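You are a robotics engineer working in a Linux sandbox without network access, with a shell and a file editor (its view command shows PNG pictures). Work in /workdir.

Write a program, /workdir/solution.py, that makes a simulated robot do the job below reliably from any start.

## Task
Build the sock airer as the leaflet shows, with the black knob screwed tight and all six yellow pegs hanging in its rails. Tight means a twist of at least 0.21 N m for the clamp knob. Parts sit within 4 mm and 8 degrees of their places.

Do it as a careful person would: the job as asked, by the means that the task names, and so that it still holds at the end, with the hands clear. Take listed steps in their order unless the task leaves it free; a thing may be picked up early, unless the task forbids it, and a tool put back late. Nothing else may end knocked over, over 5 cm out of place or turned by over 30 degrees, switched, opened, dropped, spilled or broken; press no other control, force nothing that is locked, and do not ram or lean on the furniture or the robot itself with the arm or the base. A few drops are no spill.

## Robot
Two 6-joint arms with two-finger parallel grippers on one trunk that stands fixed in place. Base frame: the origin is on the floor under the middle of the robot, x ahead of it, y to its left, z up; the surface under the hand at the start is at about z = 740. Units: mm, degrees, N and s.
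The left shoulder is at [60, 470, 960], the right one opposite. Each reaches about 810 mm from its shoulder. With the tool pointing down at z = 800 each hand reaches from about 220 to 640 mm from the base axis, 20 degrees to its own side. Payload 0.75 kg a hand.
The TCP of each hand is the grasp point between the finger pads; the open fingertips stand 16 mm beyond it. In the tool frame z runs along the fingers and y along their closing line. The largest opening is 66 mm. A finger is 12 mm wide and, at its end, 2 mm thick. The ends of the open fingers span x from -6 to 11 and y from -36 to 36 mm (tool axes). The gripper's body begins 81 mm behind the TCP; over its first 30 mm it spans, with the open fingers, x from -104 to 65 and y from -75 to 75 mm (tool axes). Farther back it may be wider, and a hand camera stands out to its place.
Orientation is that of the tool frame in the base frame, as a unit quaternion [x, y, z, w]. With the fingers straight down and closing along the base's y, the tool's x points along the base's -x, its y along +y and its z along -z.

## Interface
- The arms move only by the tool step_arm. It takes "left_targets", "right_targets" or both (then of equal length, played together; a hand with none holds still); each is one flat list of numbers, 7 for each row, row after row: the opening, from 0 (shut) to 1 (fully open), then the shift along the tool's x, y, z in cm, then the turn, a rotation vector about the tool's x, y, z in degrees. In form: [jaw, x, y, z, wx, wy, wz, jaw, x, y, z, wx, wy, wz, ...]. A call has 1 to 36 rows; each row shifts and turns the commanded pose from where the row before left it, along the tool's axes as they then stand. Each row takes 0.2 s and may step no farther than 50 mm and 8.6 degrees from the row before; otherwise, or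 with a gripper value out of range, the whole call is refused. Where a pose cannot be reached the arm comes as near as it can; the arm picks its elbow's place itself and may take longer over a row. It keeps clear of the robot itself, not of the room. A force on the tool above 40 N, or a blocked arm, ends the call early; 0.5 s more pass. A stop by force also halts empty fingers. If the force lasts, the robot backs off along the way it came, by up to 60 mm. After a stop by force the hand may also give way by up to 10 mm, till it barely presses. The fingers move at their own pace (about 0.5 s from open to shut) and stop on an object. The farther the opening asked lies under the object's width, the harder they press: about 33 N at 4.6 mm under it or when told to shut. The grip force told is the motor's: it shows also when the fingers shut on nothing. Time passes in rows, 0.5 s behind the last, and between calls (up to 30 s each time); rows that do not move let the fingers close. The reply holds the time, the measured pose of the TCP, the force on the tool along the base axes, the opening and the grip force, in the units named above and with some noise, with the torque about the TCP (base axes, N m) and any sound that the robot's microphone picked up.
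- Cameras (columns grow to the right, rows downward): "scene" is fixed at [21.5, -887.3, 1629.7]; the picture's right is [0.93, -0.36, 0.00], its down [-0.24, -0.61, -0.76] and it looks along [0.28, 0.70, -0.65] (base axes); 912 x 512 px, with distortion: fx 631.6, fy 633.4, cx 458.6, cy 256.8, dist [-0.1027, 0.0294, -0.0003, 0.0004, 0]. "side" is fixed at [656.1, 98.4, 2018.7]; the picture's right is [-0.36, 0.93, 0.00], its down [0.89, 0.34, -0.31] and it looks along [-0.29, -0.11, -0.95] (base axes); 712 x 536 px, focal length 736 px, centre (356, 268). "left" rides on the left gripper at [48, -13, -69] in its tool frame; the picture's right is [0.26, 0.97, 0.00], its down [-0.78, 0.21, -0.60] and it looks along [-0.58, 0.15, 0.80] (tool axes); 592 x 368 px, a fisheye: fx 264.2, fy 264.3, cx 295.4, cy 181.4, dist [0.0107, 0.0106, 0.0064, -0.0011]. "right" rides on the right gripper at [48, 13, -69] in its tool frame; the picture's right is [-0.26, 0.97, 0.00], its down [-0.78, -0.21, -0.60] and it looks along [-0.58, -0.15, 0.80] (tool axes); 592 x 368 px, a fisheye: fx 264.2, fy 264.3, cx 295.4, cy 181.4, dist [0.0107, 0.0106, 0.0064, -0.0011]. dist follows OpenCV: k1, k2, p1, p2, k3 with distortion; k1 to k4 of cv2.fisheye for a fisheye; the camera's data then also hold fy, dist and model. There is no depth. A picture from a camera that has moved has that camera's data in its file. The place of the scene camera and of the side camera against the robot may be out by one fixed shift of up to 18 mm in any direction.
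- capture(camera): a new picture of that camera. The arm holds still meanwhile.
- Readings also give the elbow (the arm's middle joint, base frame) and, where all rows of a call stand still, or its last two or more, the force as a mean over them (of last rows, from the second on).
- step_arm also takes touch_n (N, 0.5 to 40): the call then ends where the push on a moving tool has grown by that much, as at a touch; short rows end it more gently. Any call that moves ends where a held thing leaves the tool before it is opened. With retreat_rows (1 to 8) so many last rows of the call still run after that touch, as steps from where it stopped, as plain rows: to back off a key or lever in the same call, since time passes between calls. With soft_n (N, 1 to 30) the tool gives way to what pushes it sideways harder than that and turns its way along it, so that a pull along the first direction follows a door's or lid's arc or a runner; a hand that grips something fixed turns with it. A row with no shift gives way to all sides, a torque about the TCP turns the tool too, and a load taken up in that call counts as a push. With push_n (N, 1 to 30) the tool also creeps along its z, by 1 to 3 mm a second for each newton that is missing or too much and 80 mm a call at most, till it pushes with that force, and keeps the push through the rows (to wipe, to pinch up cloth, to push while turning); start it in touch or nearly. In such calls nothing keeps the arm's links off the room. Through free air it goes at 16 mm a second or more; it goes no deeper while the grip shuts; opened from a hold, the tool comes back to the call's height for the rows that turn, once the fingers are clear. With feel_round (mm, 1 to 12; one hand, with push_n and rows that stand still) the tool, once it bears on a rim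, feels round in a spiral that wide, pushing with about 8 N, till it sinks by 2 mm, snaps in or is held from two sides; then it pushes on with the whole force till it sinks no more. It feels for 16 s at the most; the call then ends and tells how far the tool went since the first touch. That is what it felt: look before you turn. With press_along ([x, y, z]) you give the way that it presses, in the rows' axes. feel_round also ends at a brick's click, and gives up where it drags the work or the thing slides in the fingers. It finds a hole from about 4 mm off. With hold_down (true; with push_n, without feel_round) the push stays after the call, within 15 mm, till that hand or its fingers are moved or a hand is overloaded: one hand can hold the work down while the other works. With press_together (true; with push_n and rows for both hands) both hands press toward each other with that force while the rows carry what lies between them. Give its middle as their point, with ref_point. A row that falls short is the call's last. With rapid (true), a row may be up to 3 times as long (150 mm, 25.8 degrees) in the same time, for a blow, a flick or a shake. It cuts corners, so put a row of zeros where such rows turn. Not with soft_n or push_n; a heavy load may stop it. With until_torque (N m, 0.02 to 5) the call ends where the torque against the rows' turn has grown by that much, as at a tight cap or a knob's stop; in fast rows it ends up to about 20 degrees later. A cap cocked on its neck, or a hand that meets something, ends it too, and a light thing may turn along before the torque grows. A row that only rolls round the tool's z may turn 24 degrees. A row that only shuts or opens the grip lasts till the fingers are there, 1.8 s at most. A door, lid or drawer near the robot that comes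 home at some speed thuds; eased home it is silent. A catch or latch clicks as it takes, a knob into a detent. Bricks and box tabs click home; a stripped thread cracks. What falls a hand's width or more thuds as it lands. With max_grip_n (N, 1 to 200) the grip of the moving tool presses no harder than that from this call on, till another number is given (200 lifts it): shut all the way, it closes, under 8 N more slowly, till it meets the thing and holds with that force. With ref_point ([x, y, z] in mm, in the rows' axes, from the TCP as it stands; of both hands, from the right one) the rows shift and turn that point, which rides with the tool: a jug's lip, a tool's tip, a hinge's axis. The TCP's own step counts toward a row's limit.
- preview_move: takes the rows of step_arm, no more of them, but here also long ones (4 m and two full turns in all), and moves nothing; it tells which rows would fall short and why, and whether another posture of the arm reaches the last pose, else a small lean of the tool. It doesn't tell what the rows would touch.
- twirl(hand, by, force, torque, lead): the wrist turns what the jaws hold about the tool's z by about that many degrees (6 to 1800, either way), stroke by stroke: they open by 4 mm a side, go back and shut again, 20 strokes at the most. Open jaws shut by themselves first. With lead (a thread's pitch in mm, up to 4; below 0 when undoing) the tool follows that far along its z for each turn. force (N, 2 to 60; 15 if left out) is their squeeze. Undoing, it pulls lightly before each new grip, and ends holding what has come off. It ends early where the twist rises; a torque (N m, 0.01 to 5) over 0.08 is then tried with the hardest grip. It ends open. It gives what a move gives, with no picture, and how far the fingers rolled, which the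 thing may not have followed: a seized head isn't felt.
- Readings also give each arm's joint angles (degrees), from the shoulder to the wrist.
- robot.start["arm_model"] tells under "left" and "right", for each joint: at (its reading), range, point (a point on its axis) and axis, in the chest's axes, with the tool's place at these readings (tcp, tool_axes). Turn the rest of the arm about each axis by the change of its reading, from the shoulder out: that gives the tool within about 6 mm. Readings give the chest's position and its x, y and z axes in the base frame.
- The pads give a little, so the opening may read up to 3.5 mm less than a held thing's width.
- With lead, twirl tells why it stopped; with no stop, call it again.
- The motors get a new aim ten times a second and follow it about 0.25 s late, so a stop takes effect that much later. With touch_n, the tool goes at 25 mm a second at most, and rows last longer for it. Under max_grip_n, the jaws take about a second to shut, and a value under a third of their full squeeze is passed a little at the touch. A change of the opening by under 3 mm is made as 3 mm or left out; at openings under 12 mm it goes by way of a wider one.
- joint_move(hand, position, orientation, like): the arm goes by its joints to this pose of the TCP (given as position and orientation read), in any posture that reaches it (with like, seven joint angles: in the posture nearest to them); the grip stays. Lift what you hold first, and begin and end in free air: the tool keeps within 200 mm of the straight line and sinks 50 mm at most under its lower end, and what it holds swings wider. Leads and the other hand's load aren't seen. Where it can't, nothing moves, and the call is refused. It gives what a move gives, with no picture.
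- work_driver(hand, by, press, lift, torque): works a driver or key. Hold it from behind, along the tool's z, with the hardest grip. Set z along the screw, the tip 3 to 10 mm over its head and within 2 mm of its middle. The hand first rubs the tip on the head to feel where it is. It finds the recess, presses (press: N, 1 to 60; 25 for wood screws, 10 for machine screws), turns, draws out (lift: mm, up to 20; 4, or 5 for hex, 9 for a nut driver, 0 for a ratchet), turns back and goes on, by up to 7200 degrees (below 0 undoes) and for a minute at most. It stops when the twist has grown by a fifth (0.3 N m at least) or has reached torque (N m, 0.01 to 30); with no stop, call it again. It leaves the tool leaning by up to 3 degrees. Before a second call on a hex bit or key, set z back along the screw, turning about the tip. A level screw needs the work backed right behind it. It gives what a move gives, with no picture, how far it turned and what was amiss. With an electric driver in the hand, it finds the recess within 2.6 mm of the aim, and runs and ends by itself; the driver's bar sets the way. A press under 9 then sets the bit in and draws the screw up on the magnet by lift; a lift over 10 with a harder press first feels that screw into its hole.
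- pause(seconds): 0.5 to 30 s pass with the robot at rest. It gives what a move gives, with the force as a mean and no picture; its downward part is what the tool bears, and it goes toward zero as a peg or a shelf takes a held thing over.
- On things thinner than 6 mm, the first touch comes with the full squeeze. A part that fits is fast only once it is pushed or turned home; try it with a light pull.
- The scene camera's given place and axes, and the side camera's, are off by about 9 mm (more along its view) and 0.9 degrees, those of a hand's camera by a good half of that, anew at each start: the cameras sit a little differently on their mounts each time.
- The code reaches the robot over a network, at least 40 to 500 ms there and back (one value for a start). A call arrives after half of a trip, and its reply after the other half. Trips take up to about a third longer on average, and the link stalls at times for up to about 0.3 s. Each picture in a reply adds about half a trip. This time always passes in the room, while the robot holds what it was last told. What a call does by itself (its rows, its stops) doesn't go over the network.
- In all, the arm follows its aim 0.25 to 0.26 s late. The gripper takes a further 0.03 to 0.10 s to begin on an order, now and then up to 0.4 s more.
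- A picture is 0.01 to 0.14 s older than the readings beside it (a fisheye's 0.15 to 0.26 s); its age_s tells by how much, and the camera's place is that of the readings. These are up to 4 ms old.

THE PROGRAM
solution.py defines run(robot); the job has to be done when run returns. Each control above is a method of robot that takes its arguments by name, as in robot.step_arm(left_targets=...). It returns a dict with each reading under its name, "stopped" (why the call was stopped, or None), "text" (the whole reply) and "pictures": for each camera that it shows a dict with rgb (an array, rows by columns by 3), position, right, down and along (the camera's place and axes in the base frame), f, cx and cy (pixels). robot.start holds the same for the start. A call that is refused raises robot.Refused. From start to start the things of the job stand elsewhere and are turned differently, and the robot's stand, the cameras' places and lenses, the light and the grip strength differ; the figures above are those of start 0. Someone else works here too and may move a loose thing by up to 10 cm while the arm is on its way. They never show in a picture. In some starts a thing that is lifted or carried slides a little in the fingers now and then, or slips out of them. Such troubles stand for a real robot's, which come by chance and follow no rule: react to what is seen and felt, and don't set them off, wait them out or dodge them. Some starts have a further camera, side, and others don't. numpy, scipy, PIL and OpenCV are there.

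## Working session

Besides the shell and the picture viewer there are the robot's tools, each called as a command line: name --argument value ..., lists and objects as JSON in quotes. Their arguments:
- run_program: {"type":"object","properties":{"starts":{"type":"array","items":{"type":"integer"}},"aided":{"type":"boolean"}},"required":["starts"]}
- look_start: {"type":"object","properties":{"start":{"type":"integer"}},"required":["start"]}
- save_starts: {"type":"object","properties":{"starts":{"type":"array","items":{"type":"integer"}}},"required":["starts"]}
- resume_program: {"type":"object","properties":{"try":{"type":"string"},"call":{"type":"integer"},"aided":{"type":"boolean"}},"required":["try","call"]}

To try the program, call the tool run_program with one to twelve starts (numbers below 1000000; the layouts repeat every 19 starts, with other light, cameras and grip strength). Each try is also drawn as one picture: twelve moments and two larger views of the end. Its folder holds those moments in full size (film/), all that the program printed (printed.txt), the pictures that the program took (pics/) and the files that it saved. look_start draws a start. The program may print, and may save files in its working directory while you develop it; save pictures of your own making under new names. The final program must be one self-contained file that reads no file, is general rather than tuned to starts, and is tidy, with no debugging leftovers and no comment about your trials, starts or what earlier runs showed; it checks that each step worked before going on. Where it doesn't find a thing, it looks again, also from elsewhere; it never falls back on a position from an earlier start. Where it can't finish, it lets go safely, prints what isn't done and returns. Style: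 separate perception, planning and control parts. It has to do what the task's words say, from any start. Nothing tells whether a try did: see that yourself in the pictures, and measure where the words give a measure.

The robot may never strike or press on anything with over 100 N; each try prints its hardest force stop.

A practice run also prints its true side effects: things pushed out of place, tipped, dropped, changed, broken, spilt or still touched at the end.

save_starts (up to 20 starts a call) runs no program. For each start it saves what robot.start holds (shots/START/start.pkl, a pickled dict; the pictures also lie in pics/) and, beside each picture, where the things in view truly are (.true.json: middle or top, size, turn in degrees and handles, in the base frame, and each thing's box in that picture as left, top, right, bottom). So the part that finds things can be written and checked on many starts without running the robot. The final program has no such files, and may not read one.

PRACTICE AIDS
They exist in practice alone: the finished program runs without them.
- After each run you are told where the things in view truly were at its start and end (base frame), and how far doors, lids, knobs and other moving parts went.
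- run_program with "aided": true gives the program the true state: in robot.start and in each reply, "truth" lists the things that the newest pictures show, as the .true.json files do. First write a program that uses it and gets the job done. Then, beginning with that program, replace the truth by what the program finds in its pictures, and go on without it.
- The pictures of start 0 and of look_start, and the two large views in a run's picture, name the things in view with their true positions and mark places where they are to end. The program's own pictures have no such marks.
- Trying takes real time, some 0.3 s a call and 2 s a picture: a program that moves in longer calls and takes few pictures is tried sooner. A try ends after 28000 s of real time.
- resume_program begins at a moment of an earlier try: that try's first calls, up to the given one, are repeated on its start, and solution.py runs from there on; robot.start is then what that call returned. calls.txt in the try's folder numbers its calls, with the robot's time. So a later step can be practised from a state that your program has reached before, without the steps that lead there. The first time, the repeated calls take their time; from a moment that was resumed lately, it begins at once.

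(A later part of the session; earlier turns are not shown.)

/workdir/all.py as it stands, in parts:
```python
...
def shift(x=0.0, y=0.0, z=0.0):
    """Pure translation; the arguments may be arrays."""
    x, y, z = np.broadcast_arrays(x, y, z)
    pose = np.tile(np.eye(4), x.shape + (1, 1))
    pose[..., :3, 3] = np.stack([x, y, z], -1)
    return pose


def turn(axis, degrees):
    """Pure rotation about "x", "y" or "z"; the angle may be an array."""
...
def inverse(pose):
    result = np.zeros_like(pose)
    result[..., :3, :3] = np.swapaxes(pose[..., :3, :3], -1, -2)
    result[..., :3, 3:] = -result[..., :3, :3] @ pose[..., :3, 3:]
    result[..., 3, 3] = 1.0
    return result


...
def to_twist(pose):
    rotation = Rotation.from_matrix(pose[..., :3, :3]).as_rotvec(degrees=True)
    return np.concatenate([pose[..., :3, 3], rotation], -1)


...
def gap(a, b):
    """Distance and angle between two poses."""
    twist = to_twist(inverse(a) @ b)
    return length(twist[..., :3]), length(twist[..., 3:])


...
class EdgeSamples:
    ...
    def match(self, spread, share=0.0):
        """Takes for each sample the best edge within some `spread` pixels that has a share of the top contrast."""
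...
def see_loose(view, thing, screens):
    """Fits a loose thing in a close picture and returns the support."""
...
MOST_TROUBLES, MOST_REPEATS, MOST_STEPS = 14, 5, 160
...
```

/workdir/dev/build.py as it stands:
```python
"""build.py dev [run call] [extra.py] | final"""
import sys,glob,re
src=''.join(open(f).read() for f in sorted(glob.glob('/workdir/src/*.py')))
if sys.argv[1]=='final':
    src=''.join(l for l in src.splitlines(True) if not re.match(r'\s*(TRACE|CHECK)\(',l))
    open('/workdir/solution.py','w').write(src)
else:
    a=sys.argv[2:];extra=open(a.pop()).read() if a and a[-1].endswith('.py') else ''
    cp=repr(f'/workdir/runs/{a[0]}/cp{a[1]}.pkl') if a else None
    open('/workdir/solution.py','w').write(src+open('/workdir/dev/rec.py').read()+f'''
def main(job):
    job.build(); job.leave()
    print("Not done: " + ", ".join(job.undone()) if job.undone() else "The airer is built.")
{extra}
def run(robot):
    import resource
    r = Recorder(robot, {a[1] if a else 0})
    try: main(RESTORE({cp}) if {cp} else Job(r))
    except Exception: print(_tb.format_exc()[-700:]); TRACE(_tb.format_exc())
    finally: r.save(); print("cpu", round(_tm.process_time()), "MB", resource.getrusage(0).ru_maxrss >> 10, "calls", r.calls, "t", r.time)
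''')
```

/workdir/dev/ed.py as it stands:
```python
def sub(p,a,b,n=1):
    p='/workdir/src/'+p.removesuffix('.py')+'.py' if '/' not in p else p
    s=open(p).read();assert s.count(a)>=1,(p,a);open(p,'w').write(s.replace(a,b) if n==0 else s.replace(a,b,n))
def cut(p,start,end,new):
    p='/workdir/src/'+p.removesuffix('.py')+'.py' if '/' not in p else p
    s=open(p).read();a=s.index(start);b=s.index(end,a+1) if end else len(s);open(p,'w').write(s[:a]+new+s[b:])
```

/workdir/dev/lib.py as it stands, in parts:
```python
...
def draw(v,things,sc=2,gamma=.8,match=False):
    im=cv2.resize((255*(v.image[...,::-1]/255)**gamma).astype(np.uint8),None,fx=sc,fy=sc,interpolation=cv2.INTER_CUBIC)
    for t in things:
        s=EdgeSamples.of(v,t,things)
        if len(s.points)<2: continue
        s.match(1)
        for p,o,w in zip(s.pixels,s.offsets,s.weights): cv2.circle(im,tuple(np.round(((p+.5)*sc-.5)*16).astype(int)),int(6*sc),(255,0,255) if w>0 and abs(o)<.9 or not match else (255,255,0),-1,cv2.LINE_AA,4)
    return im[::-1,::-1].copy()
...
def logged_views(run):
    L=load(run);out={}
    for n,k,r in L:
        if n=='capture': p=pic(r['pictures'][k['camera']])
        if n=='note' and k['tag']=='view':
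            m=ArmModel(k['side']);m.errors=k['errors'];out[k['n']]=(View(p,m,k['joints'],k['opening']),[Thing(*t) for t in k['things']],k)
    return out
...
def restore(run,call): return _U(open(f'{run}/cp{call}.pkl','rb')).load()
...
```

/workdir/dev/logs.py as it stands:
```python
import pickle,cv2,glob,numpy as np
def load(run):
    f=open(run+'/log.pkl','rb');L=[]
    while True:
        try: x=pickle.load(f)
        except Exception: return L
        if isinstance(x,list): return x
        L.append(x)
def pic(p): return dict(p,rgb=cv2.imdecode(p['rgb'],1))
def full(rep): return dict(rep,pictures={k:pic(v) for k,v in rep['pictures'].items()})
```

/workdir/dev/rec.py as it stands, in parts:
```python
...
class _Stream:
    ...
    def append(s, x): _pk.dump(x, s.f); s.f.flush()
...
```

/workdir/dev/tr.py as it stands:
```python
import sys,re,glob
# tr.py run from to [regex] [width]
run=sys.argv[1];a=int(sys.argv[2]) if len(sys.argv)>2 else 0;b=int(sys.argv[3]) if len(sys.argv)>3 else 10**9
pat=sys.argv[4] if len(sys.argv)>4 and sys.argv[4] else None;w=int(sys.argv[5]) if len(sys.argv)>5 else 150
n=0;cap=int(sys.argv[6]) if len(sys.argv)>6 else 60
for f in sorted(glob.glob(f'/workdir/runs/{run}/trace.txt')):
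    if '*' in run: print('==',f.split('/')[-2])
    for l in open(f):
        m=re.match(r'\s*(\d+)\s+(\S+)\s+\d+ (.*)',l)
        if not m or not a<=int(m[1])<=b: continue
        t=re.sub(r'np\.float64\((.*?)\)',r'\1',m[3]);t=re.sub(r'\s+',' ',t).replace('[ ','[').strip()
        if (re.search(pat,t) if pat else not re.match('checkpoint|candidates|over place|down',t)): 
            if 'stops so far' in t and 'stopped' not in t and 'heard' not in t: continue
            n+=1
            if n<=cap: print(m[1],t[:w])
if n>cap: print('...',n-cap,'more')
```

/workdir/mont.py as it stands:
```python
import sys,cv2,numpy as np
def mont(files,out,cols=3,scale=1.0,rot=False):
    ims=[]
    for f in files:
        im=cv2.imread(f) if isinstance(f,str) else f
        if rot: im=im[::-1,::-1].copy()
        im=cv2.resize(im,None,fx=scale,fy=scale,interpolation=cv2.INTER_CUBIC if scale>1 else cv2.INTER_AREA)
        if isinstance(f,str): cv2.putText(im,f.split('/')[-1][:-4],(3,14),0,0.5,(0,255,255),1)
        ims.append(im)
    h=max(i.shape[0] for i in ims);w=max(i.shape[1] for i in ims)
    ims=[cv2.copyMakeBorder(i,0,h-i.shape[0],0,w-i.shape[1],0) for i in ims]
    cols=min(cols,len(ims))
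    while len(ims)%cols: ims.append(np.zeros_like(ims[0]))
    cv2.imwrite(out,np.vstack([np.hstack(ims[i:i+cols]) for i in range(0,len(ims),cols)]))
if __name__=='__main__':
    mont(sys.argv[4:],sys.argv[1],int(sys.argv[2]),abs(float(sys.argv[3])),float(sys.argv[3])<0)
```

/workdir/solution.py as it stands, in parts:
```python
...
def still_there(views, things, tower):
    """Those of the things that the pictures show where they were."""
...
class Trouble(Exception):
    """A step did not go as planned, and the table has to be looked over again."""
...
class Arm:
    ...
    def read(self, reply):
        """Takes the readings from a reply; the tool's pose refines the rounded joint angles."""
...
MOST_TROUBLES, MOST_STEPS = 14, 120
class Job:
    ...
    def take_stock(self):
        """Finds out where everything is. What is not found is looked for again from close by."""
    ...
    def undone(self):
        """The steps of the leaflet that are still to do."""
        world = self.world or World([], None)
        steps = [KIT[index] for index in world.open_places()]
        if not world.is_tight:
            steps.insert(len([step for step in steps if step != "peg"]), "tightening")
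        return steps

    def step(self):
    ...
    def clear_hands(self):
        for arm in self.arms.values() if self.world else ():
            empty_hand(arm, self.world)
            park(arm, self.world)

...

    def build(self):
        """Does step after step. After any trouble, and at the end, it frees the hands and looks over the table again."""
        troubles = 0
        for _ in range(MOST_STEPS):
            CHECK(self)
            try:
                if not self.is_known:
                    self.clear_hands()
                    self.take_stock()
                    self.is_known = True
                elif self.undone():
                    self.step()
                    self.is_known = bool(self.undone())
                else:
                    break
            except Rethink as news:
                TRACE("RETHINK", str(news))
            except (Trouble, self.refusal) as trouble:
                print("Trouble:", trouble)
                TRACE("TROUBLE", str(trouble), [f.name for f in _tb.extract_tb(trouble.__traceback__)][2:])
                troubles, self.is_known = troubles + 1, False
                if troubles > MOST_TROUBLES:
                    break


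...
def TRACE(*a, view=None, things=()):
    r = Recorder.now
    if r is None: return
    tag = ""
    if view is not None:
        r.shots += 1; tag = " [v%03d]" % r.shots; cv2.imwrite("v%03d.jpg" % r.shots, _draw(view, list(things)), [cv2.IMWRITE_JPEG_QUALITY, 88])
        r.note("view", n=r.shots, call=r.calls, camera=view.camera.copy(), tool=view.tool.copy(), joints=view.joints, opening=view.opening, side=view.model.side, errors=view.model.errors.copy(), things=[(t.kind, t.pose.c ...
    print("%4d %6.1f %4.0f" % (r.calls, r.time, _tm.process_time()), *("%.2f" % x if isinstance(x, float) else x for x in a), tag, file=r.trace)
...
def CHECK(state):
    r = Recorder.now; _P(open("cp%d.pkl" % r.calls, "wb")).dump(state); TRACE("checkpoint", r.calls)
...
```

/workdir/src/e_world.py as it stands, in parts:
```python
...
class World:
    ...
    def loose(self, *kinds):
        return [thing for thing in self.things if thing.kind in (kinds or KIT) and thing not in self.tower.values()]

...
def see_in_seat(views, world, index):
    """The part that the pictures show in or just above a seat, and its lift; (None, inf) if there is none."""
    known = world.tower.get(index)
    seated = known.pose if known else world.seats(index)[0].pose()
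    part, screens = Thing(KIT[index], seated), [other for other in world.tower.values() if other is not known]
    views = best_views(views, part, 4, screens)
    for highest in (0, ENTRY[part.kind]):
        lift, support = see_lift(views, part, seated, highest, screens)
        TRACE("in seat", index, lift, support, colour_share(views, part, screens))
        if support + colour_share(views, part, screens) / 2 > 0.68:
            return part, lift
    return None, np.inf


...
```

```bash
cd /workdir; export OMP_NUM_THREADS=1; sed -i 's|screens) / 2 > 0.68:|screens) / 2 > 0.64:|' src/e_world.py; cat > dev/t45.py <<'E'
from lib import *
run='/workdir/runs/032_start10';V=logged_views(run);ims=[]
job=restore(run,174);t=job.world.loose('white rail')[0];old=t.pose
for n in (30,31):
    v,th,k=V[n];t0=time.time();t.pose=old
    s=see_loose(v,t,job.world.things);print(s,to_twist(inverse(old)@t.pose),time.time()-t0);ims.append(draw(v,[t],1,.8,True))
cv2.imwrite('/workdir/view/a.png',np.hstack(ims))
for run in sorted(glob.glob('/workdir/runs/032_start*')):
    V=logged_views(run)
    for l in open(run+'/trace.txt'):
        m=re.match(r'\s*(\d+).* look at (white rail|red rail) (\S+).*\[v(\d+)\]',l)
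        if not m: continue
        v,th,k=V[int(m[4])];t=[x for x in th if x.kind==m[2]][0];p=t.pose;o=[]
        for d in ((0,0,0),(30,5,3),(-55,-10,0),(90,0,-5),(-80,12,8)):
            t.pose=p@shift(*d[:2])@turn('z',d[2]);s=see_loose(v,t,th);o.append('%.2f/%.0f'%(s,gap(p,t.pose)[0]))
        print(run[-7:],m[2],*o)
E
cd dev; python t45.py
```

```text
0.6430872372205219 [-72.52  -9.19  -0.25   0.     0.06  -0.48] 0.6247210502624512
0.673864146590678 [-72.75  -9.38  -0.38  -0.02  -0.34  -0.46] 0.5654730796813965
_start1 white rail 0.70/1 0.68/1 0.68/1 0.68/1 0.68/1
_start1 red rail 0.75/0 0.73/0 0.73/0 0.73/0 0.73/0
start10 white rail 0.90/0 0.87/0 0.88/0 0.88/0 0.88/0
start10 white rail 0.80/0 0.78/0 0.78/0 0.78/0 0.78/0
start10 white rail 0.64/63 0.64/63 0.66/63 0.45/64 0.66/63
start10 white rail 0.65/62 0.65/62 0.71/62 0.53/64 0.67/63
start14 white rail 0.76/1 0.73/0 0.73/1 0.73/0 0.74/1
start14 red rail 0.81/0 0.78/0 0.79/0 0.78/0 0.79/0
_start3 white rail 0.79/1 0.77/1 0.77/1 0.77/1 0.36/167
_start3 red rail 0.81/0 0.79/0 0.79/0 0.79/0 0.79/0
_start5 white rail 0.83/0 0.81/0 0.81/0 0.80/0 0.81/0
_start5 red rail 0.88/0 0.86/0 0.86/0 0.86/0 0.86/0
_start8 white rail 0.82/0 0.80/0 0.79/0 0.80/0 0.80/0
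_start8 red rail 0.83/0 0.80/0 0.80/0 0.80/0 0.53/86
_start9 white rail 0.81/1 0.78/1 0.79/1 0.78/0 0.79/1
_start9 red rail 0.89/0 0.87/0 0.88/0 0.87/0 0.87/0
```

```bash
cd /workdir; export OMP_NUM_THREADS=1; cat > dev/e1.py <<'E'
exec(open('/workdir/dev/ed.py').read())
cut('j_job','    def build(self):','def run(robot)','''    def advance(self):
        """Does the next step, planning it anew as often as a close look shows things to be other than thought."""
        for _ in range(MOST_REPEATS):
            try:
                return self.step()
            except Rethink as news:
                TRACE("RETHINK", str(news))
                reason = str(news)
        raise Trouble(reason)

    def build(self):
        """Does step after step. After any trouble, and at the end, it frees the hands and looks over the table again."""
        troubles = []
        for _ in range(MOST_STEPS):
            CHECK(self)
            try:
                if not self.is_known:
                    self.clear_hands()
                    self.take_stock()
                    self.is_known = True
                elif self.undone():
                    self.advance()
                    self.is_known = bool(self.undone())
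                else:
                    break
            except (Trouble, self.refusal) as trouble:
                print("Trouble:", trouble)
                TRACE("TROUBLE", str(trouble), [f.name for f in _tb.extract_tb(trouble.__traceback__)][2:])
                troubles.append((str(trouble), self.undone()))
                self.is_known = False
                if len(troubles) > MOST_TROUBLES or troubles.count(troubles[-1]) > MOST_REPEATS:
                    break


''')
E
python dev/e1.py; python dev/build.py dev; python -c "import ast;ast.parse(open('solution.py').read())"
```

```text
(no output)
```

run_program --starts '[0,29,25,26,30,31,32,34,35]'

```text
start 0: the program ran to its end; ended at 1295 s after 554 calls; force stops 0; side effects: none; picture: runs/033_start0/film.png
truly, at the start (base frame, mm): airer base middle [483.0, -6.0, 765.0], turned -94.0 degrees; airer post middle [531.0, -289.0, 847.0], turned -109.0 degrees; square hub middle [476.0, -168.0, 746.0], turned -4.0 degrees; white rail middle [432.0, 264.0, 749.0], turned 161.0 degrees; red rail middle [457.0, 134.0, 749.0], turned 12.0 degrees; sock peg middle [541.0, -114.0, 773.0], turned -82.0 degrees; sock peg middle [288.0, -167.0, 773.0], turned -146.0 degrees; sock peg middle [299.0, -294.0, 773.0], turned -83.0 degrees; sock peg middle [364.0, -334.0, 773.0], turned 34.0 degrees; sock peg middle [382.0, -64.0, 773.0], turned -85.0 degrees; sock peg middle [437.0, -349.0, 773.0], turned 142.0 degrees; round clamp disc middle [351.0, 58.0, 745.0], turned 87.0 degrees; clamp knob middle [311.0, -52.0, 751.0], turned -94.0 degrees; peg block middle [355.0, -195.0, 758.0], turned -90.0 degrees; roller cover middle [410.0, -415.0, 793.0], turned 90.0 degrees; post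 block middle [531.0, -289.0, 760.0], turned -109.0 degrees
truly, at the end (base frame, mm): airer base middle [315.0, -55.0, 765.0], turned -120.0 degrees; airer post middle [315.0, -55.0, 857.0], turned -31.0 degrees; square hub middle [315.0, -56.0, 912.0], turned -32.0 degrees; white rail middle [315.0, -55.0, 927.0], turned 147.0 degrees; red rail middle [315.0, -55.0, 927.0], turned -124.0 degrees; sock peg middle [362.0, 15.0, 919.0], turned -123.0 degrees; sock peg middle [268.0, -126.0, 919.0], turned -124.0 degrees; sock peg middle [367.0, -89.0, 919.0], turned -32.0 degrees; sock peg middle [264.0, -21.0, 919.0], turned -33.0 degrees; sock peg middle [409.0, -117.0, 919.0], turned 146.0 degrees; sock peg middle [221.0, 6.0, 919.0], turned 147.0 degrees; round clamp disc middle [315.0, -56.0, 941.0], turned 73.0 degrees; clamp knob middle [315.0, -55.0, 957.0], turned -17.0 degrees; roller cover middle [410.0, -415.0, 793.0], turned 90.0 degrees; spool middle [380.0, -510.0, 781.0], turned 90.0 degrees; roller handle middle [490.0, -500.0, 831.0], turned -90.0 degrees
Trouble: the knob is not where it was
The airer is built.
cpu 123 MB 298 calls 554 t 1294.7

start 29: the program ran to its end; ended at 2864 s after 1130 calls; force stops 1, the hardest at 41 N; side effects: none; picture: runs/033_start29/film.png
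truly, at the start (base frame, mm): airer base middle [508.0, -53.0, 765.0], turned -171.0 degrees; airer post middle [555.0, -277.0, 847.0], turned -88.0 degrees; square hub middle [542.0, -373.0, 746.0], turned -123.0 degrees; white rail middle [534.0, 197.0, 749.0], turned 166.0 degrees; red rail middle [474.0, 96.0, 749.0], turned -3.0 degrees; sock peg middle [506.0, -184.0, 773.0], turned 21.0 degrees; sock peg middle [482.0, -184.0, 748.0], turned 149.0 degrees; sock peg middle [360.0, -386.0, 773.0], turned 10.0 degrees; sock peg middle [409.0, -363.0, 773.0], turned 26.0 degrees; sock peg middle [616.0, -199.0, 773.0], turned 110.0 degrees; sock peg middle [623.0, -335.0, 773.0], turned 51.0 degrees; round clamp disc middle [353.0, -19.0, 745.0], turned -178.0 degrees; clamp knob middle [375.0, -113.0, 751.0], turned 148.0 degrees; peg block middle [405.0, -245.0, 758.0], turned -90.0 degrees; post block middle [555.0, -277.0, 760.0], turned -88.0 degrees; roller cover middle [460.0, -465.0, 793.0], turned 90.0 degrees
truly, at the end (base frame, mm): airer base middle [366.0, -84.0, 765.0], turned 164.0 degrees; airer post middle [366.0, -84.0, 857.0], turned -16.0 degrees; square hub middle [367.0, -84.0, 912.0], turned 164.0 degrees; white rail middle [367.0, -84.0, 927.0], turned 164.0 degrees; red rail middle [369.0, -84.0, 936.0], turned 74.0 degrees; sock peg middle [464.0, -395.0, 773.0], turned 110.0 degrees; sock peg middle [543.0, -419.0, 773.0], turned 103.0 degrees; sock peg middle [360.0, -386.0, 773.0], turned 10.0 degrees; sock peg middle [409.0, -363.0, 773.0], turned 26.0 degrees; sock peg middle [481.0, -347.0, 773.0], turned 155.0 degrees; sock peg middle [623.0, -335.0, 773.0], turned 51.0 degrees; round clamp disc middle [546.0, -184.0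, 745.0], turned 147.0 degrees; clamp knob middle [625.0, -428.0, 751.0], turned -137.0 degrees; roller cover middle [460.0, -465.0, 793.0], turned 90.0 degrees; spool middle [430.0, -560.0, 781.0], turned 90.0 degrees; end cap middle [380.0, -650.0, 748.0], turned 90.0 degrees
truly, parts that move: door lever turns from 0 (shut) to 40 (open) degrees: -0 at the start, -0 to -0 on the way, -0 at the end; light switch rocker turns from -7 (shut) to 7 (open) degrees: 7 at the start, 7 to 7 on the way, 7 at the end
Trouble: the peg is not where it was
Trouble: the white rail has slipped out of the fingers
Trouble: the red rail is stuck above its seat
Trouble: the red rail is stuck above its seat
Trouble: the airer is not where it was
Trouble: the disc does not go in
Trouble: the disc is not where it was
Trouble: the airer is not where it was
Trouble: the airer is not where it was
Trouble: the airer is not where it was
Trouble: the airer is not where it was
Trouble: the airer is not where it was
Not done: disc, knob, tightening, peg, peg, peg, peg, peg, peg
cpu 421 MB 322 calls 1130 t 2863.7

start 25: the program ran to its end; ended at 1183 s after 549 calls; force stops 0; side effects: none; picture: runs/033_start25/film.png
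truly, at the start (base frame, mm): airer base middle [482.0, 1.0, 765.0], turned 89.0 degrees; airer post middle [545.0, -265.0, 847.0], turned -109.0 degrees; square hub middle [574.0, -164.0, 746.0], turned 109.0 degrees; white rail middle [447.0, 167.0, 749.0], turned -14.0 degrees; red rail middle [464.0, 301.0, 749.0], turned 170.0 degrees; sock peg middle [472.0, -336.0, 773.0], turned -8.0 degrees; sock peg middle [588.0, 48.0, 773.0], turned -74.0 degrees; sock peg middle [705.0, -259.0, 773.0], turned -5.0 degrees; sock peg middle [465.0, -298.0, 773.0], turned 70.0 degrees; sock peg middle [400.0, -343.0, 773.0], turned 15.0 degrees; sock peg middle [484.0, -152.0, 773.0], turned -28.0 degrees; round clamp disc middle [354.0, 35.0, 745.0], turned -20.0 degrees; clamp knob middle [352.0, -90.0, 751.0], turned 97.0 degrees; peg block middle [405.0, -195.0, 758.0], turned -90.0 degrees; post block middle [545.0, -265.0, 760.0], turned -109.0 degrees
truly, at the end (base frame, mm): airer base middle [365.0, -50.0, 765.0], turned 70.0 degrees; airer post middle [365.0, -50.0, 857.0], turned -20.0 degrees; square hub middle [365.0, -50.0, 912.0], turned 159.0 degrees; white rail middle [365.0, -50.0, 927.0], turned -111.0 degrees; red rail middle [365.0, -50.0, 927.0], turned -21.0 degrees; sock peg middle [325.0, -155.0, 919.0], turned 69.0 degrees; sock peg middle [406.0, 54.0, 919.0], turned 68.0 degrees; sock peg middle [445.0, -81.0, 919.0], turned -22.0 degrees; sock peg middle [388.0, 7.0, 919.0], turned 69.0 degrees; sock peg middle [343.0, -108.0, 919.0], turned 69.0 degrees; sock peg middle [287.0, -20.0, 919.0], turned -21.0 degrees; round clamp disc middle [365.0, -50.0, 941.0], turned -14.0 degrees; clamp knob middle [366.0, -50.0, 957.0], turned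 -27.0 degrees; spool middle [430.0, -510.0, 781.0], turned 90.0 degrees; roller cover middle [460.0, -415.0, 793.0], turned 90.0 degrees; end cap middle [380.0, -600.0, 748.0], turned 90.0 degrees
The airer is built.
cpu 100 MB 296 calls 549 t 1182.7

start 26: the program ran to its end; ended at 1173 s after 523 calls; force stops 0; side effects: none; picture: runs/033_start26/film.png
truly, at the start (base frame, mm): airer base middle [461.0, 60.0, 765.0], turned -100.0 degrees; airer post middle [500.0, -205.0, 847.0], turned -90.0 degrees; square hub middle [462.0, -118.0, 746.0], turned 70.0 degrees; white rail middle [412.0, 246.0, 749.0], turned 1.0 degrees; red rail middle [459.0, 178.0, 749.0], turned -1.0 degrees; sock peg middle [301.0, 5.0, 773.0], turned 48.0 degrees; sock peg middle [617.0, -231.0, 773.0], turned -95.0 degrees; sock peg middle [504.0, -285.0, 773.0], turned 179.0 degrees; sock peg middle [380.0, -256.0, 773.0], turned 54.0 degrees; sock peg middle [545.0, -126.0, 773.0], turned 109.0 degrees; sock peg middle [423.0, -192.0, 773.0], turned 134.0 degrees; round clamp disc middle [326.0, 112.0, 745.0], turned 118.0 degrees; clamp knob middle [317.0, 185.0, 751.0], turned 8.0 degrees; peg block middle [355.0, -145.0, 758.0], turned -90.0 degrees; post block middle [500.0, -205.0, 760.0], turned -90.0 degrees; roller cover middle [410.0, -365.0, 793.0], turned 90.0 degrees
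truly, at the end (base frame, mm): airer base middle [321.0, 41.0, 765.0], turned -122.0 degrees; airer post middle [321.0, 41.0, 857.0], turned -31.0 degrees; square hub middle [321.0, 41.0, 912.0], turned 147.0 degrees; white rail middle [321.0, 41.0, 927.0], turned -124.0 degrees; red rail middle [321.0, 41.0, 927.0], turned 146.0 degrees; sock peg middle [355.0, 92.0, 919.0], turned 54.0 degrees; sock peg middle [383.0, 134.0, 919.0], turned -124.0 degrees; sock peg middle [286.0, -10.0, 919.0], turned -124.0 degrees; sock peg middle [258.0, -52.0, 919.0], turned 56.0 degrees; sock peg middle [392.0, -6.0, 919.0], turned 146.0 degrees; sock peg middle [250.0, 88.0, 919.0], turned 147.0 degrees; round clamp disc middle [321.0, 41.0, 941.0], turned 139.0 degrees; clamp knob middle [321.0, 41.0, 957.0], turned 6.0 degrees; spool middle [380.0, -460.0, 781.0], turned 90.0 degrees; roller cover middle [410.0, -365.0, 793.0], turned 90.0 degrees; roller handle middle [490.0, -450.0, 831.0], turned -90.0 degrees
truly, parts that move: light switch rocker turns from -7 (shut) to 7 (open) degrees: 7 at the start, 7 to 7 on the way, 7 at the end
The airer is built.
cpu 106 MB 294 calls 523 t 1173.0

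start 30: the program ran to its end; ended at 1553 s after 655 calls; force stops 0; side effects: none; picture: runs/033_start30/film.png
truly, at the start (base frame, mm): airer base middle [450.0, 112.0, 765.0], turned -96.0 degrees; airer post middle [499.0, -129.0, 847.0], turned -96.0 degrees; square hub middle [504.0, -27.0, 746.0], turned -4.0 degrees; white rail middle [417.0, 310.0, 749.0], turned -15.0 degrees; red rail middle [436.0, 226.0, 749.0], turned 2.0 degrees; sock peg middle [488.0, -208.0, 773.0], turned -53.0 degrees; sock peg middle [428.0, -23.0, 773.0], turned 51.0 degrees; sock peg middle [585.0, -255.0, 773.0], turned -114.0 degrees; sock peg middle [294.0, 20.0, 773.0], turned 150.0 degrees; sock peg middle [583.0, -162.0, 773.0], turned 101.0 degrees; sock peg middle [279.0, -134.0, 773.0], turned 111.0 degrees; round clamp disc middle [309.0, 84.0, 745.0], turned 90.0 degrees; clamp knob middle [476.0, -262.0, 751.0], turned -50.0 degrees; peg block middle [355.0, -95.0, 758.0], turned -90.0 degrees; roller cover middle [410.0, -315.0, 793.0], turned 90.0 degrees; post block middle [499.0, -129.0, 760.0], turned -96.0 degrees
truly, at the end (base frame, mm): airer base middle [321.0, 60.0, 765.0], turned -121.0 degrees; airer post middle [322.0, 60.0, 857.0], turned -32.0 degrees; square hub middle [322.0, 60.0, 912.0], turned -34.0 degrees; white rail middle [322.0, 60.0, 927.0], turned 55.0 degrees; red rail middle [322.0, 60.0, 927.0], turned 145.0 degrees; sock peg middle [257.0, -31.0, 919.0], turned 55.0 degrees; sock peg middle [358.0, 111.0, 919.0], turned -124.0 degrees; sock peg middle [286.0, 10.0, 919.0], turned -125.0 degrees; sock peg middle [251.0, 108.0, 919.0], turned 146.0 degrees; sock peg middle [447.0, 66.0, 773.0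], turned 74.0 degrees; sock peg middle [386.0, 151.0, 919.0], turned -126.0 degrees; round clamp disc middle [322.0, 60.0, 941.0], turned -140.0 degrees; clamp knob middle [322.0, 60.0, 957.0], turned 99.0 degrees; spool middle [380.0, -410.0, 781.0], turned 90.0 degrees; end cap middle [330.0, -500.0, 748.0], turned 90.0 degrees; roller handle middle [490.0, -400.0, 831.0], turned -90.0 degrees
truly, parts that move: light switch rocker turns from -7 (shut) to 7 (open) degrees: 7 at the start, 7 to 7 on the way, 7 at the end
Trouble: no way to take the peg
Trouble: no way to take the peg
Trouble: no way to take the peg
Trouble: no way to take the peg
Trouble: no way to take the peg
Trouble: no way to take the peg
Not done: peg
cpu 163 MB 298 calls 655 t 1553.4

start 31: the program ran to its end; ended at 1301 s after 542 calls; force stops 0; side effects: none; picture: runs/033_start31/film.png
truly, at the start (base frame, mm): airer base middle [475.0, 20.0, 765.0], turned 3.0 degrees; airer post middle [464.0, -225.0, 847.0], turned -86.0 degrees; square hub middle [495.0, -95.0, 746.0], turned -86.0 degrees; white rail middle [412.0, 237.0, 749.0], turned 7.0 degrees; red rail middle [440.0, 180.0, 749.0], turned 1.0 degrees; sock peg middle [357.0, 54.0, 773.0], turned -136.0 degrees; sock peg middle [436.0, -87.0, 773.0], turned -159.0 degrees; sock peg middle [665.0, -257.0, 773.0], turned -78.0 degrees; sock peg middle [517.0, 124.0, 773.0], turned -113.0 degrees; sock peg middle [477.0, -332.0, 773.0], turned -155.0 degrees; sock peg middle [555.0, -85.0, 773.0], turned -173.0 degrees; round clamp disc middle [368.0, 333.0, 745.0], turned -145.0 degrees; clamp knob middle [303.0, 96.0, 751.0], turned -79.0 degrees; peg block middle [355.0, -145.0, 758.0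], turned -90.0 degrees; post block middle [464.0, -225.0, 760.0], turned -86.0 degrees; roller cover middle [410.0, -365.0, 793.0], turned 90.0 degrees
truly, at the end (base frame, mm): airer base middle [334.0, 41.0, 765.0], turned -33.0 degrees; airer post middle [334.0, 41.0, 857.0], turned -123.0 degrees; square hub middle [334.0, 41.0, 912.0], turned 54.0 degrees; white rail middle [334.0, 41.0, 927.0], turned 52.0 degrees; red rail middle [334.0, 41.0, 927.0], turned 142.0 degrees; sock peg middle [267.0, 93.0, 919.0], turned -38.0 degrees; sock peg middle [266.0, -47.0, 919.0], turned -128.0 degrees; sock peg middle [371.0, 90.0, 919.0], turned -128.0 degrees; sock peg middle [402.0, 129.0, 919.0], turned -128.0 degrees; sock peg middle [401.0, -10.0, 919.0], turned 142.0 degrees; sock peg middle [296.0, -8.0, 919.0], turned -128.0 degrees; round clamp disc middle [334.0, 41.0, 941.0], turned 49.0 degrees; clamp knob middle [334.0, 41.0, 957.0], turned -44.0 degrees; spool middle [380.0, -460.0, 781.0], turned 90.0 degrees; roller cover middle [410.0, -365.0, 793.0], turned 90.0 degrees; roller handle middle [490.0, -450.0, 831.0], turned -90.0 degrees
truly, parts that move: light switch rocker turns from -7 (shut) to 7 (open) degrees: 7 at the start, 7 to 7 on the way, 7 at the end
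The airer is built.
cpu 96 MB 293 calls 542 t 1300.6

start 32: the program ran to its end; ended at 1309 s after 521 calls; force stops 0; side effects: none; picture: runs/033_start32/film.png
truly, at the start (base frame, mm): airer base middle [471.0, -1.0, 765.0], turned -6.0 degrees; airer post middle [509.0, -287.0, 847.0], turned -86.0 degrees; square hub middle [491.0, -147.0, 746.0], turned 7.0 degrees; white rail middle [469.0, 274.0, 749.0], turned 171.0 degrees; red rail middle [448.0, 122.0, 749.0], turned -11.0 degrees; sock peg middle [281.0, -178.0, 773.0], turned 112.0 degrees; sock peg middle [348.0, 188.0, 773.0], turned -114.0 degrees; sock peg middle [548.0, -208.0, 773.0], turned -164.0 degrees; sock peg middle [474.0, -219.0, 773.0], turned 175.0 degrees; sock peg middle [424.0, -230.0, 773.0], turned 59.0 degrees; sock peg middle [590.0, -285.0, 773.0], turned 51.0 degrees; round clamp disc middle [326.0, 14.0, 745.0], turned -137.0 degrees; clamp knob middle [321.0, -53.0, 751.0], turned -93.0 degrees; peg block middle [338.0, -178.0, 758.0], turned -88.0 degrees; post block middle [509.0, -287.0, 760.0], turned -86.0 degrees; roller cover middle [410.0, -415.0, 793.0], turned 90.0 degrees
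truly, at the end (base frame, mm): airer base middle [323.0, 45.0, 765.0], turned -37.0 degrees; airer post middle [323.0, 45.0, 857.0], turned -127.0 degrees; square hub middle [323.0, 45.0, 912.0], turned -39.0 degrees; white rail middle [323.0, 45.0, 927.0], turned -129.0 degrees; red rail middle [323.0, 45.0, 927.0], turned 142.0 degrees; sock peg middle [253.0, -43.0, 919.0], turned -128.0 degrees; sock peg middle [389.0, -7.0, 919.0], turned -38.0 degrees; sock peg middle [284.0, -3.0, 919.0], turned -129.0 degrees; sock peg middle [392.0, 132.0, 919.0], turned -129.0 degrees; sock peg middle [256.0, 97.0, 919.0], turned 142.0 degrees; sock peg middle [361.0, 93.0, 919.0], turned 52.0 degrees; round clamp disc middle [323.0, 45.0, 941.0], turned 5.0 degrees; clamp knob middle [323.0, 45.0, 957.0], turned -106.0 degrees; roller cover middle [410.0, -415.0, 793.0], turned 90.0 degrees; spool middle [380.0, -510.0, 781.0], turned 90.0 degrees; roller handle middle [490.0, -500.0, 831.0], turned -90.0 degrees
truly, parts that move: door lever turns from 0 (shut) to 40 (open) degrees: -0 at the start, -0 to -0 on the way, -0 at the end
The airer is built.
cpu 109 MB 295 calls 521 t 1308.6

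start 34: the program ran to its end; ended at 1428 s after 557 calls; force stops 0; side effects: none; picture: runs/033_start34/film.png
truly, at the start (base frame, mm): airer base middle [496.0, -45.0, 765.0], turned -90.0 degrees; airer post middle [618.0, -320.0, 847.0], turned -79.0 degrees; square hub middle [520.0, -220.0, 746.0], turned 145.0 degrees; white rail middle [490.0, 150.0, 749.0], turned 1.0 degrees; red rail middle [539.0, 245.0, 749.0], turned 5.0 degrees; sock peg middle [377.0, -372.0, 773.0], turned 144.0 degrees; sock peg middle [372.0, -128.0, 773.0], turned 130.0 degrees; sock peg middle [603.0, -117.0, 773.0], turned 48.0 degrees; sock peg middle [562.0, -155.0, 773.0], turned 93.0 degrees; sock peg middle [495.0, -345.0, 773.0], turned -149.0 degrees; sock peg middle [453.0, -387.0, 773.0], turned -121.0 degrees; round clamp disc middle [573.0, 83.0, 745.0], turned -114.0 degrees; clamp knob middle [358.0, -33.0, 751.0], turned -61.0 degrees; peg block middle [405.0, -245.0, 758.0], turned -90.0 degrees; roller cover middle [460.0, -465.0, 793.0], turned 90.0 degrees; post block middle [618.0, -320.0, 760.0], turned -79.0 degrees
truly, at the end (base frame, mm): airer base middle [372.0, -94.0, 765.0], turned -108.0 degrees; airer post middle [372.0, -94.0, 857.0], turned -108.0 degrees; square hub middle [372.0, -94.0, 912.0], turned 159.0 degrees; white rail middle [372.0, -94.0, 927.0], turned 159.0 degrees; red rail middle [372.0, -94.0, 927.0], turned -110.0 degrees; sock peg middle [313.0, -73.0, 919.0], turned -21.0 degrees; sock peg middle [429.0, -116.0, 919.0], turned 159.0 degrees; sock peg middle [401.0, -14.0, 919.0], turned 68.0 degrees; sock peg middle [476.0, -133.0, 919.0], turned -21.0 degrees; sock peg middle [342.0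, -174.0, 919.0], turned -110.0 degrees; sock peg middle [267.0, -55.0, 919.0], turned -21.0 degrees; round clamp disc middle [372.0, -94.0, 941.0], turned 174.0 degrees; clamp knob middle [372.0, -94.0, 957.0], turned 124.0 degrees; roller cover middle [460.0, -465.0, 793.0], turned 90.0 degrees; spool middle [430.0, -560.0, 781.0], turned 90.0 degrees; roller handle middle [540.0, -550.0, 831.0], turned -90.0 degrees
truly, parts that move: door lever turns from 0 (shut) to 40 (open) degrees: -0 at the start, -0 to -0 on the way, -0 at the end
Trouble: the base is not where it was
The airer is built.
cpu 116 MB 298 calls 557 t 1428.1

start 35: the program ran to its end; ended at 1288 s after 592 calls; force stops 0; side effects: none; picture: runs/033_start35/film.png
truly, at the start (base frame, mm): airer base middle [440.0, 13.0, 765.0], turned -92.0 degrees; airer post middle [494.0, -265.0, 847.0], turned -95.0 degrees; square hub middle [457.0, -147.0, 746.0], turned -6.0 degrees; white rail middle [418.0, 239.0, 749.0], turned -32.0 degrees; red rail middle [409.0, 117.0, 749.0], turned 0.0 degrees; sock peg middle [422.0, -303.0, 773.0], turned -86.0 degrees; sock peg middle [299.0, -193.0, 773.0], turned 67.0 degrees; sock peg middle [581.0, -287.0, 773.0], turned 75.0 degrees; sock peg middle [428.0, -260.0, 773.0], turned -72.0 degrees; sock peg middle [368.0, -340.0, 773.0], turned -174.0 degrees; sock peg middle [287.0, -62.0, 773.0], turned -105.0 degrees; round clamp disc middle [316.0, -1.0, 745.0], turned -67.0 degrees; clamp knob middle [550.0, 7.0, 751.0], turned -23.0 degrees; peg block middle [355.0, -195.0, 758.0], turned -90.0 degrees; post block middle [494.0, -265.0, 760.0], turned -95.0 degrees; roller cover middle [410.0, -415.0, 793.0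], turned 90.0 degrees
truly, at the end (base frame, mm): airer base middle [319.0, -60.0, 765.0], turned -106.0 degrees; airer post middle [319.0, -59.0, 857.0], turned -16.0 degrees; square hub middle [319.0, -59.0, 912.0], turned 71.0 degrees; white rail middle [319.0, -59.0, 927.0], turned 161.0 degrees; red rail middle [319.0, -59.0, 927.0], turned -108.0 degrees; sock peg middle [260.0, -39.0, 919.0], turned -18.0 degrees; sock peg middle [292.0, -139.0, 919.0], turned 72.0 degrees; sock peg middle [346.0, 22.0, 919.0], turned 70.0 degrees; sock peg middle [212.0, -23.0, 919.0], turned -19.0 degrees; sock peg middle [377.0, -79.0, 919.0], turned 161.0 degrees; sock peg middle [425.0, -95.0, 919.0], turned -21.0 degrees; round clamp disc middle [318.0, -59.0, 941.0], turned -79.0 degrees; clamp knob middle [319.0, -59.0, 957.0], turned -57.0 degrees; spool middle [380.0, -510.0, 781.0], turned 90.0 degrees; roller cover middle [410.0, -415.0, 793.0], turned 90.0 degrees; roller handle middle [490.0, -500.0, 831.0], turned -90.0 degrees
The airer is built.
cpu 97 MB 295 calls 592 t 1288.3
```

```bash
cd /workdir; ls runs/033_start31/film; python -c "
import cv2;im=cv2.imread('runs/033_start31/film.png');print(im.shape)
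h=im.shape[0];cv2.imwrite('view/a.png',im[int(h*.55):])"; python dev/tr.py 033_start29 0 700 "TROUBLE|RETHINK|SEATED|RESULT|says|in seat [1-5] |stock" 135 60
```

```text
00_0s.png
01_50s.png
02_81s.png
03_158s.png
04_230s.png
05_328s.png
06_405s.png
07_584s.png
08_802s.png
09_1043s.png
10_1158s.png
11_1301s.png
(1000, 1280, 3)
37 stock [] [] [('base', [517.0, -60.0, 766.0], 8, 1.0), ('hub', [548.0, -383.0, 746.0], 57, 1.0), ('disc', [361.0, -25.0, 745.0], 6, 1.0)
126 says step_arm ['stopped in row 4 (right hand): the force on the tool passed its limit at 41 N (the readings are from after the stop); t
130 TROUBLE the peg is not where it was ['step', 'add_part', 'lay_out', 'relay', 'put_down', 'look_at']
166 in seat 1 -0.75 0.16 0.66
166 in seat 1 -0.75 0.16 0.66
166 stock [] [] [('base', [374.0, -90.0, 766.0], 162, 1.0), ('hub', [548.0, -382.0, 746.0], 57, 1.0), ('red rail', [485.0, 90.0, 749.0], -3
190 RETHINK the peg lies the other way round
232 RESULT post 1 0 True right [50. 25. 83. 4. 63. -25.]
237 SEATED post -1.28 0.55 [v030]
252 RESULT hub 2 0 True right [50. 24. 76. 3. 74. -24.]
257 SEATED hub -0.26 0.85 [v037]
268 says step_arm ['stopped in row 11 (left hand): the held thing left the tool; the commanded pose is now the measured one']
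269 TROUBLE the white rail has slipped out of the fingers ['step', 'add_part', 'relay', 'put_down', 'travel_to', 'follow', 'play']
305 in seat 3 0.52 0.15 0.56
305 in seat 3 31.88 0.16 0.62
305 in seat 2 0.21 0.78 0.99
305 stock [0, 1, 2] [] [('red rail', [485.0, 89.0, 749.0], -3, 1.0), ('peg', [628.0, -345.0, 772.0], 49, 1.0), ('peg', [364.0, -392.0, 772.
324 RESULT white rail 3 0 True left [-73. 38. 60. 35. 66. -66.]
329 SEATED white rail 0.70 0.42 [v046]
380 RESULT red rail 4 0 True right [46. 12. 97. 10. 57. -32.]
385 SEATED red rail 12.09 0.46 [v059]
385 TROUBLE the red rail is stuck above its seat ['step', 'add_part', 'seat', 'insert']
421 in seat 4 7.60 0.53 0.84
421 in seat 3 0.06 0.70 0.92
421 stock [0, 1, 2, 3] [] [('peg', [628.0, -346.0, 772.0], 49, 1.0), ('peg', [364.0, -392.0, 772.0], -169, 1.0), ('peg', [414.0, -370.0, 77
438 RESULT red rail 4 0 True right [50. 21. 81. -0. 78. -25.]
443 SEATED red rail 9.04 0.42 [v067]
443 TROUBLE the red rail is stuck above its seat ['step', 'add_part', 'seat', 'insert']
479 in seat 4 7.01 0.48 0.85
479 in seat 3 0.05 0.69 0.93
479 stock [0, 1, 2, 3] ['red rail'] [('peg', [628.0, -346.0, 772.0], 49, 1.0), ('peg', [364.0, -392.0, 772.0], -169, 1.0), ('peg', [414.0, 
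497 in seat 4 -0.32 0.25 0.89
497 stock [0, 1, 2, 3, 4] [] [('peg', [629.0, -346.0, 772.0], 49, 1.0), ('peg', [365.0, -392.0, 772.0], -171, 1.0), ('peg', [414.0, -370.0,
517 TROUBLE the airer is not where it was ['step', 'add_part', 'seat', 'insert', 'start_on_stud', 'watch_tower']
564 in seat 5 0.04 0.24 0.01
564 in seat 5 0.04 0.24 0.01
564 in seat 4 4.62 0.40 0.86
564 stock [0, 1, 2, 3, 4] [] [('peg', [628.0, -346.0, 772.0], 49, 1.0), ('peg', [365.0, -392.0, 772.0], -171, 1.0), ('peg', [414.0, -370.0,
582 RESULT disc 5 0 False right [47. 25. 71. 10. 80. 108.]
591 RESULT disc 5 1 False right [47. 26. 70. 10. 81. 108.]
601 RESULT disc 5 2 False right [47. 26. 70. 10. 81. 108.]
610 RESULT disc 5 3 False right [47. 27. 69. 10. 81. 108.]
616 RESULT disc 5 4 False right [47. 26. 70. 10. 81. 108.]
624 RESULT disc 5 5 False right [47. 27. 69. 10. 82. 108.]
632 RESULT disc 5 6 False right [47. 27. 68. 10. 82. 108.]
634 TROUBLE the disc does not go in ['step', 'add_part', 'seat', 'insert']
679 in seat 5 4.64 0.24 0.00
679 in seat 5 4.64 0.24 0.00
679 in seat 4 5.74 0.34 0.88
679 in seat 3 0.01 0.68 0.91
679 stock [0, 1, 2, 3] ['red rail'] [('peg', [629.0, -346.0, 772.0], 50, 1.0), ('peg', [364.0, -392.0, 772.0], -167, 1.0), ('peg', [414.0, 
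699 in seat 4 -0.28 0.24 0.88
699 stock [0, 1, 2, 3, 4] [] [('peg', [629.0, -346.0, 772.0], 50, 1.0), ('peg', [365.0, -392.0, 772.0], -173, 1.0), ('peg', [415.0, -369.0,
```

View /workdir/view/a.png

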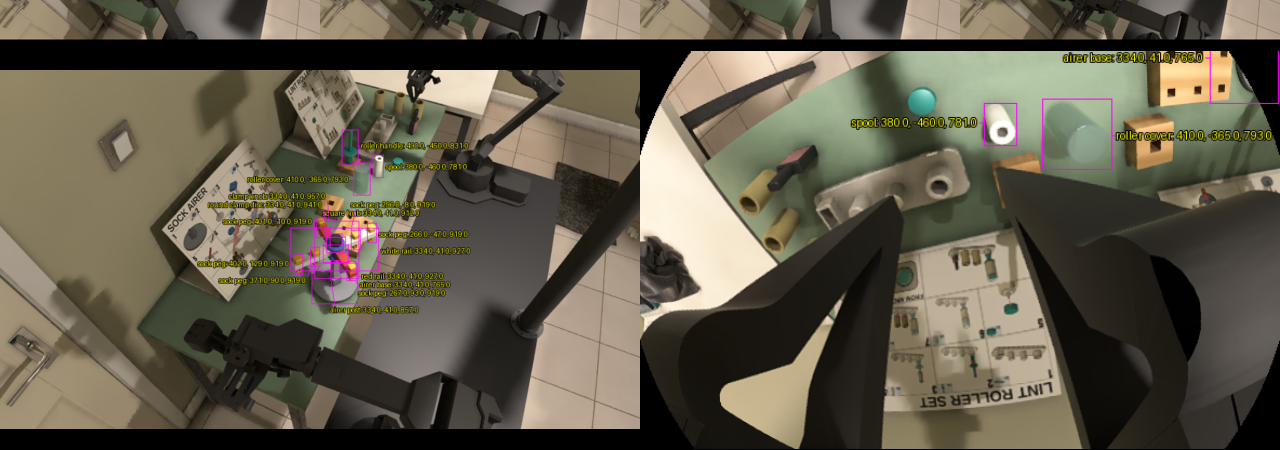

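```bash
cd /workdir; python dev/tr.py 033_start29 100 131 "" 170 24; python dev/tr.py 033_start29 257 330 "look at|gripped|direct|relay|load|candidates|SEATED" 170 20; grep -a "^ *305.*stock" runs/033_start29/trace.txt | grep -o "('white rail[^)]*)"; python -c "
from mont import mont
mont(['runs/033_start29/v%03d.jpg'%n for n in (38,39,46,59)],'view/a.png',2,.75)"
```

```text
102 gripped peg 18.90 20 [-0.49 -0.67 0.63 0.04 -0.09 -0.21]
106 load peg 0.71 [0.42 -0.04 -2.32 -0.16 1.01 0.86]
112 look at peg 0.65 [0.04 0.25 -3.92 -0.04 -0.44 -0.03] [v014]
112 relay for peg 7 [624.03 -208.48] inf None None
112 relay for peg 11 [348.7 -544.19] 23.36 right [330. -552.]
115 look at peg 0.81 [-0.11 0.03 -0.48 -0.05 0.13 0.01] [v015]
118 gripped peg 19.20 20 [0.87 -4.26 0.25 0.29 -0.14 -0.39]
122 load peg 0.56 [-0.56 0.14 -1.5 -0.02 -9.72 -0.04]
126 says step_arm ['stopped in row 4 (right hand): the force on the tool passed its limit at 41 N (the readings are from after the stop); the commanded pose is now the measur
130 look at peg 0.12 [-9.02 15.54 0.02 0.01 0. 39.36] [v017]
130 TROUBLE the peg is not where it was ['step', 'add_part', 'lay_out', 'relay', 'put_down', 'look_at']
257 SEATED hub -0.26 0.85 [v037]
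257 direct white rail 3 [545.7 190.84] 18.35 left
257 relay for white rail 3 [545.7 190.84] 14.13 left [348. 132.]
261 look at white rail 0.90 [1.86 -0.73 1.54 -0. 0.29 0.03] [v038]
266 gripped white rail 23.90 25 [-1.47 0.09 -0.6 -0.1 -0.46 0.09]
269 TROUBLE the white rail has slipped out of the fingers ['step', 'add_part', 'relay', 'put_down', 'travel_to', 'follow', 'play']
305 candidates white rail [([455.0, 186.0], 1.2, 0.68), ([455.0, 186.0], 1.15, 0.68), ([455.0, 186.0], 1.15, 0.68), ([472.0, 194.0], 1.01, 0.44)]
305 direct white rail 3 [454.85 185.5 ] 12.54 left
305 relay for white rail 3 [454.85 185.5 ] 12.97 left [342. 120.]
308 look at white rail 0.79 [0.11 -0.08 1.36 0.06 -0.26 -0.42] [v039]
313 gripped white rail 24.20 25 [-2.34 -1.15 0.8 0.14 -0.15 -0.36]
316 load white rail 0.64 [0.1 -0.07 -0.61 -0.49 0.18 -0.88]
318 load white rail 0.61 [-0.02 0.11 0.08 -0.18 -0.06 0.18]
320 load white rail 0.60 [-0.07 0.07 0.07 -0.22 -0.03 0.16]
322 load white rail 0.65 [-0.03 -0.01 0.06 -0.13 0. 0.19]
324 load white rail 0.66 [-0.06 0.02 0.08 -0.09 -0.02 0.11]
329 SEATED white rail 0.70 0.42 [v046]
329 relay for peg 7 [511.2 -177.78] 14.34 right [546. -426.]
('white rail', [455.0, 185.0, 749.0], 27, 1.0)
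```

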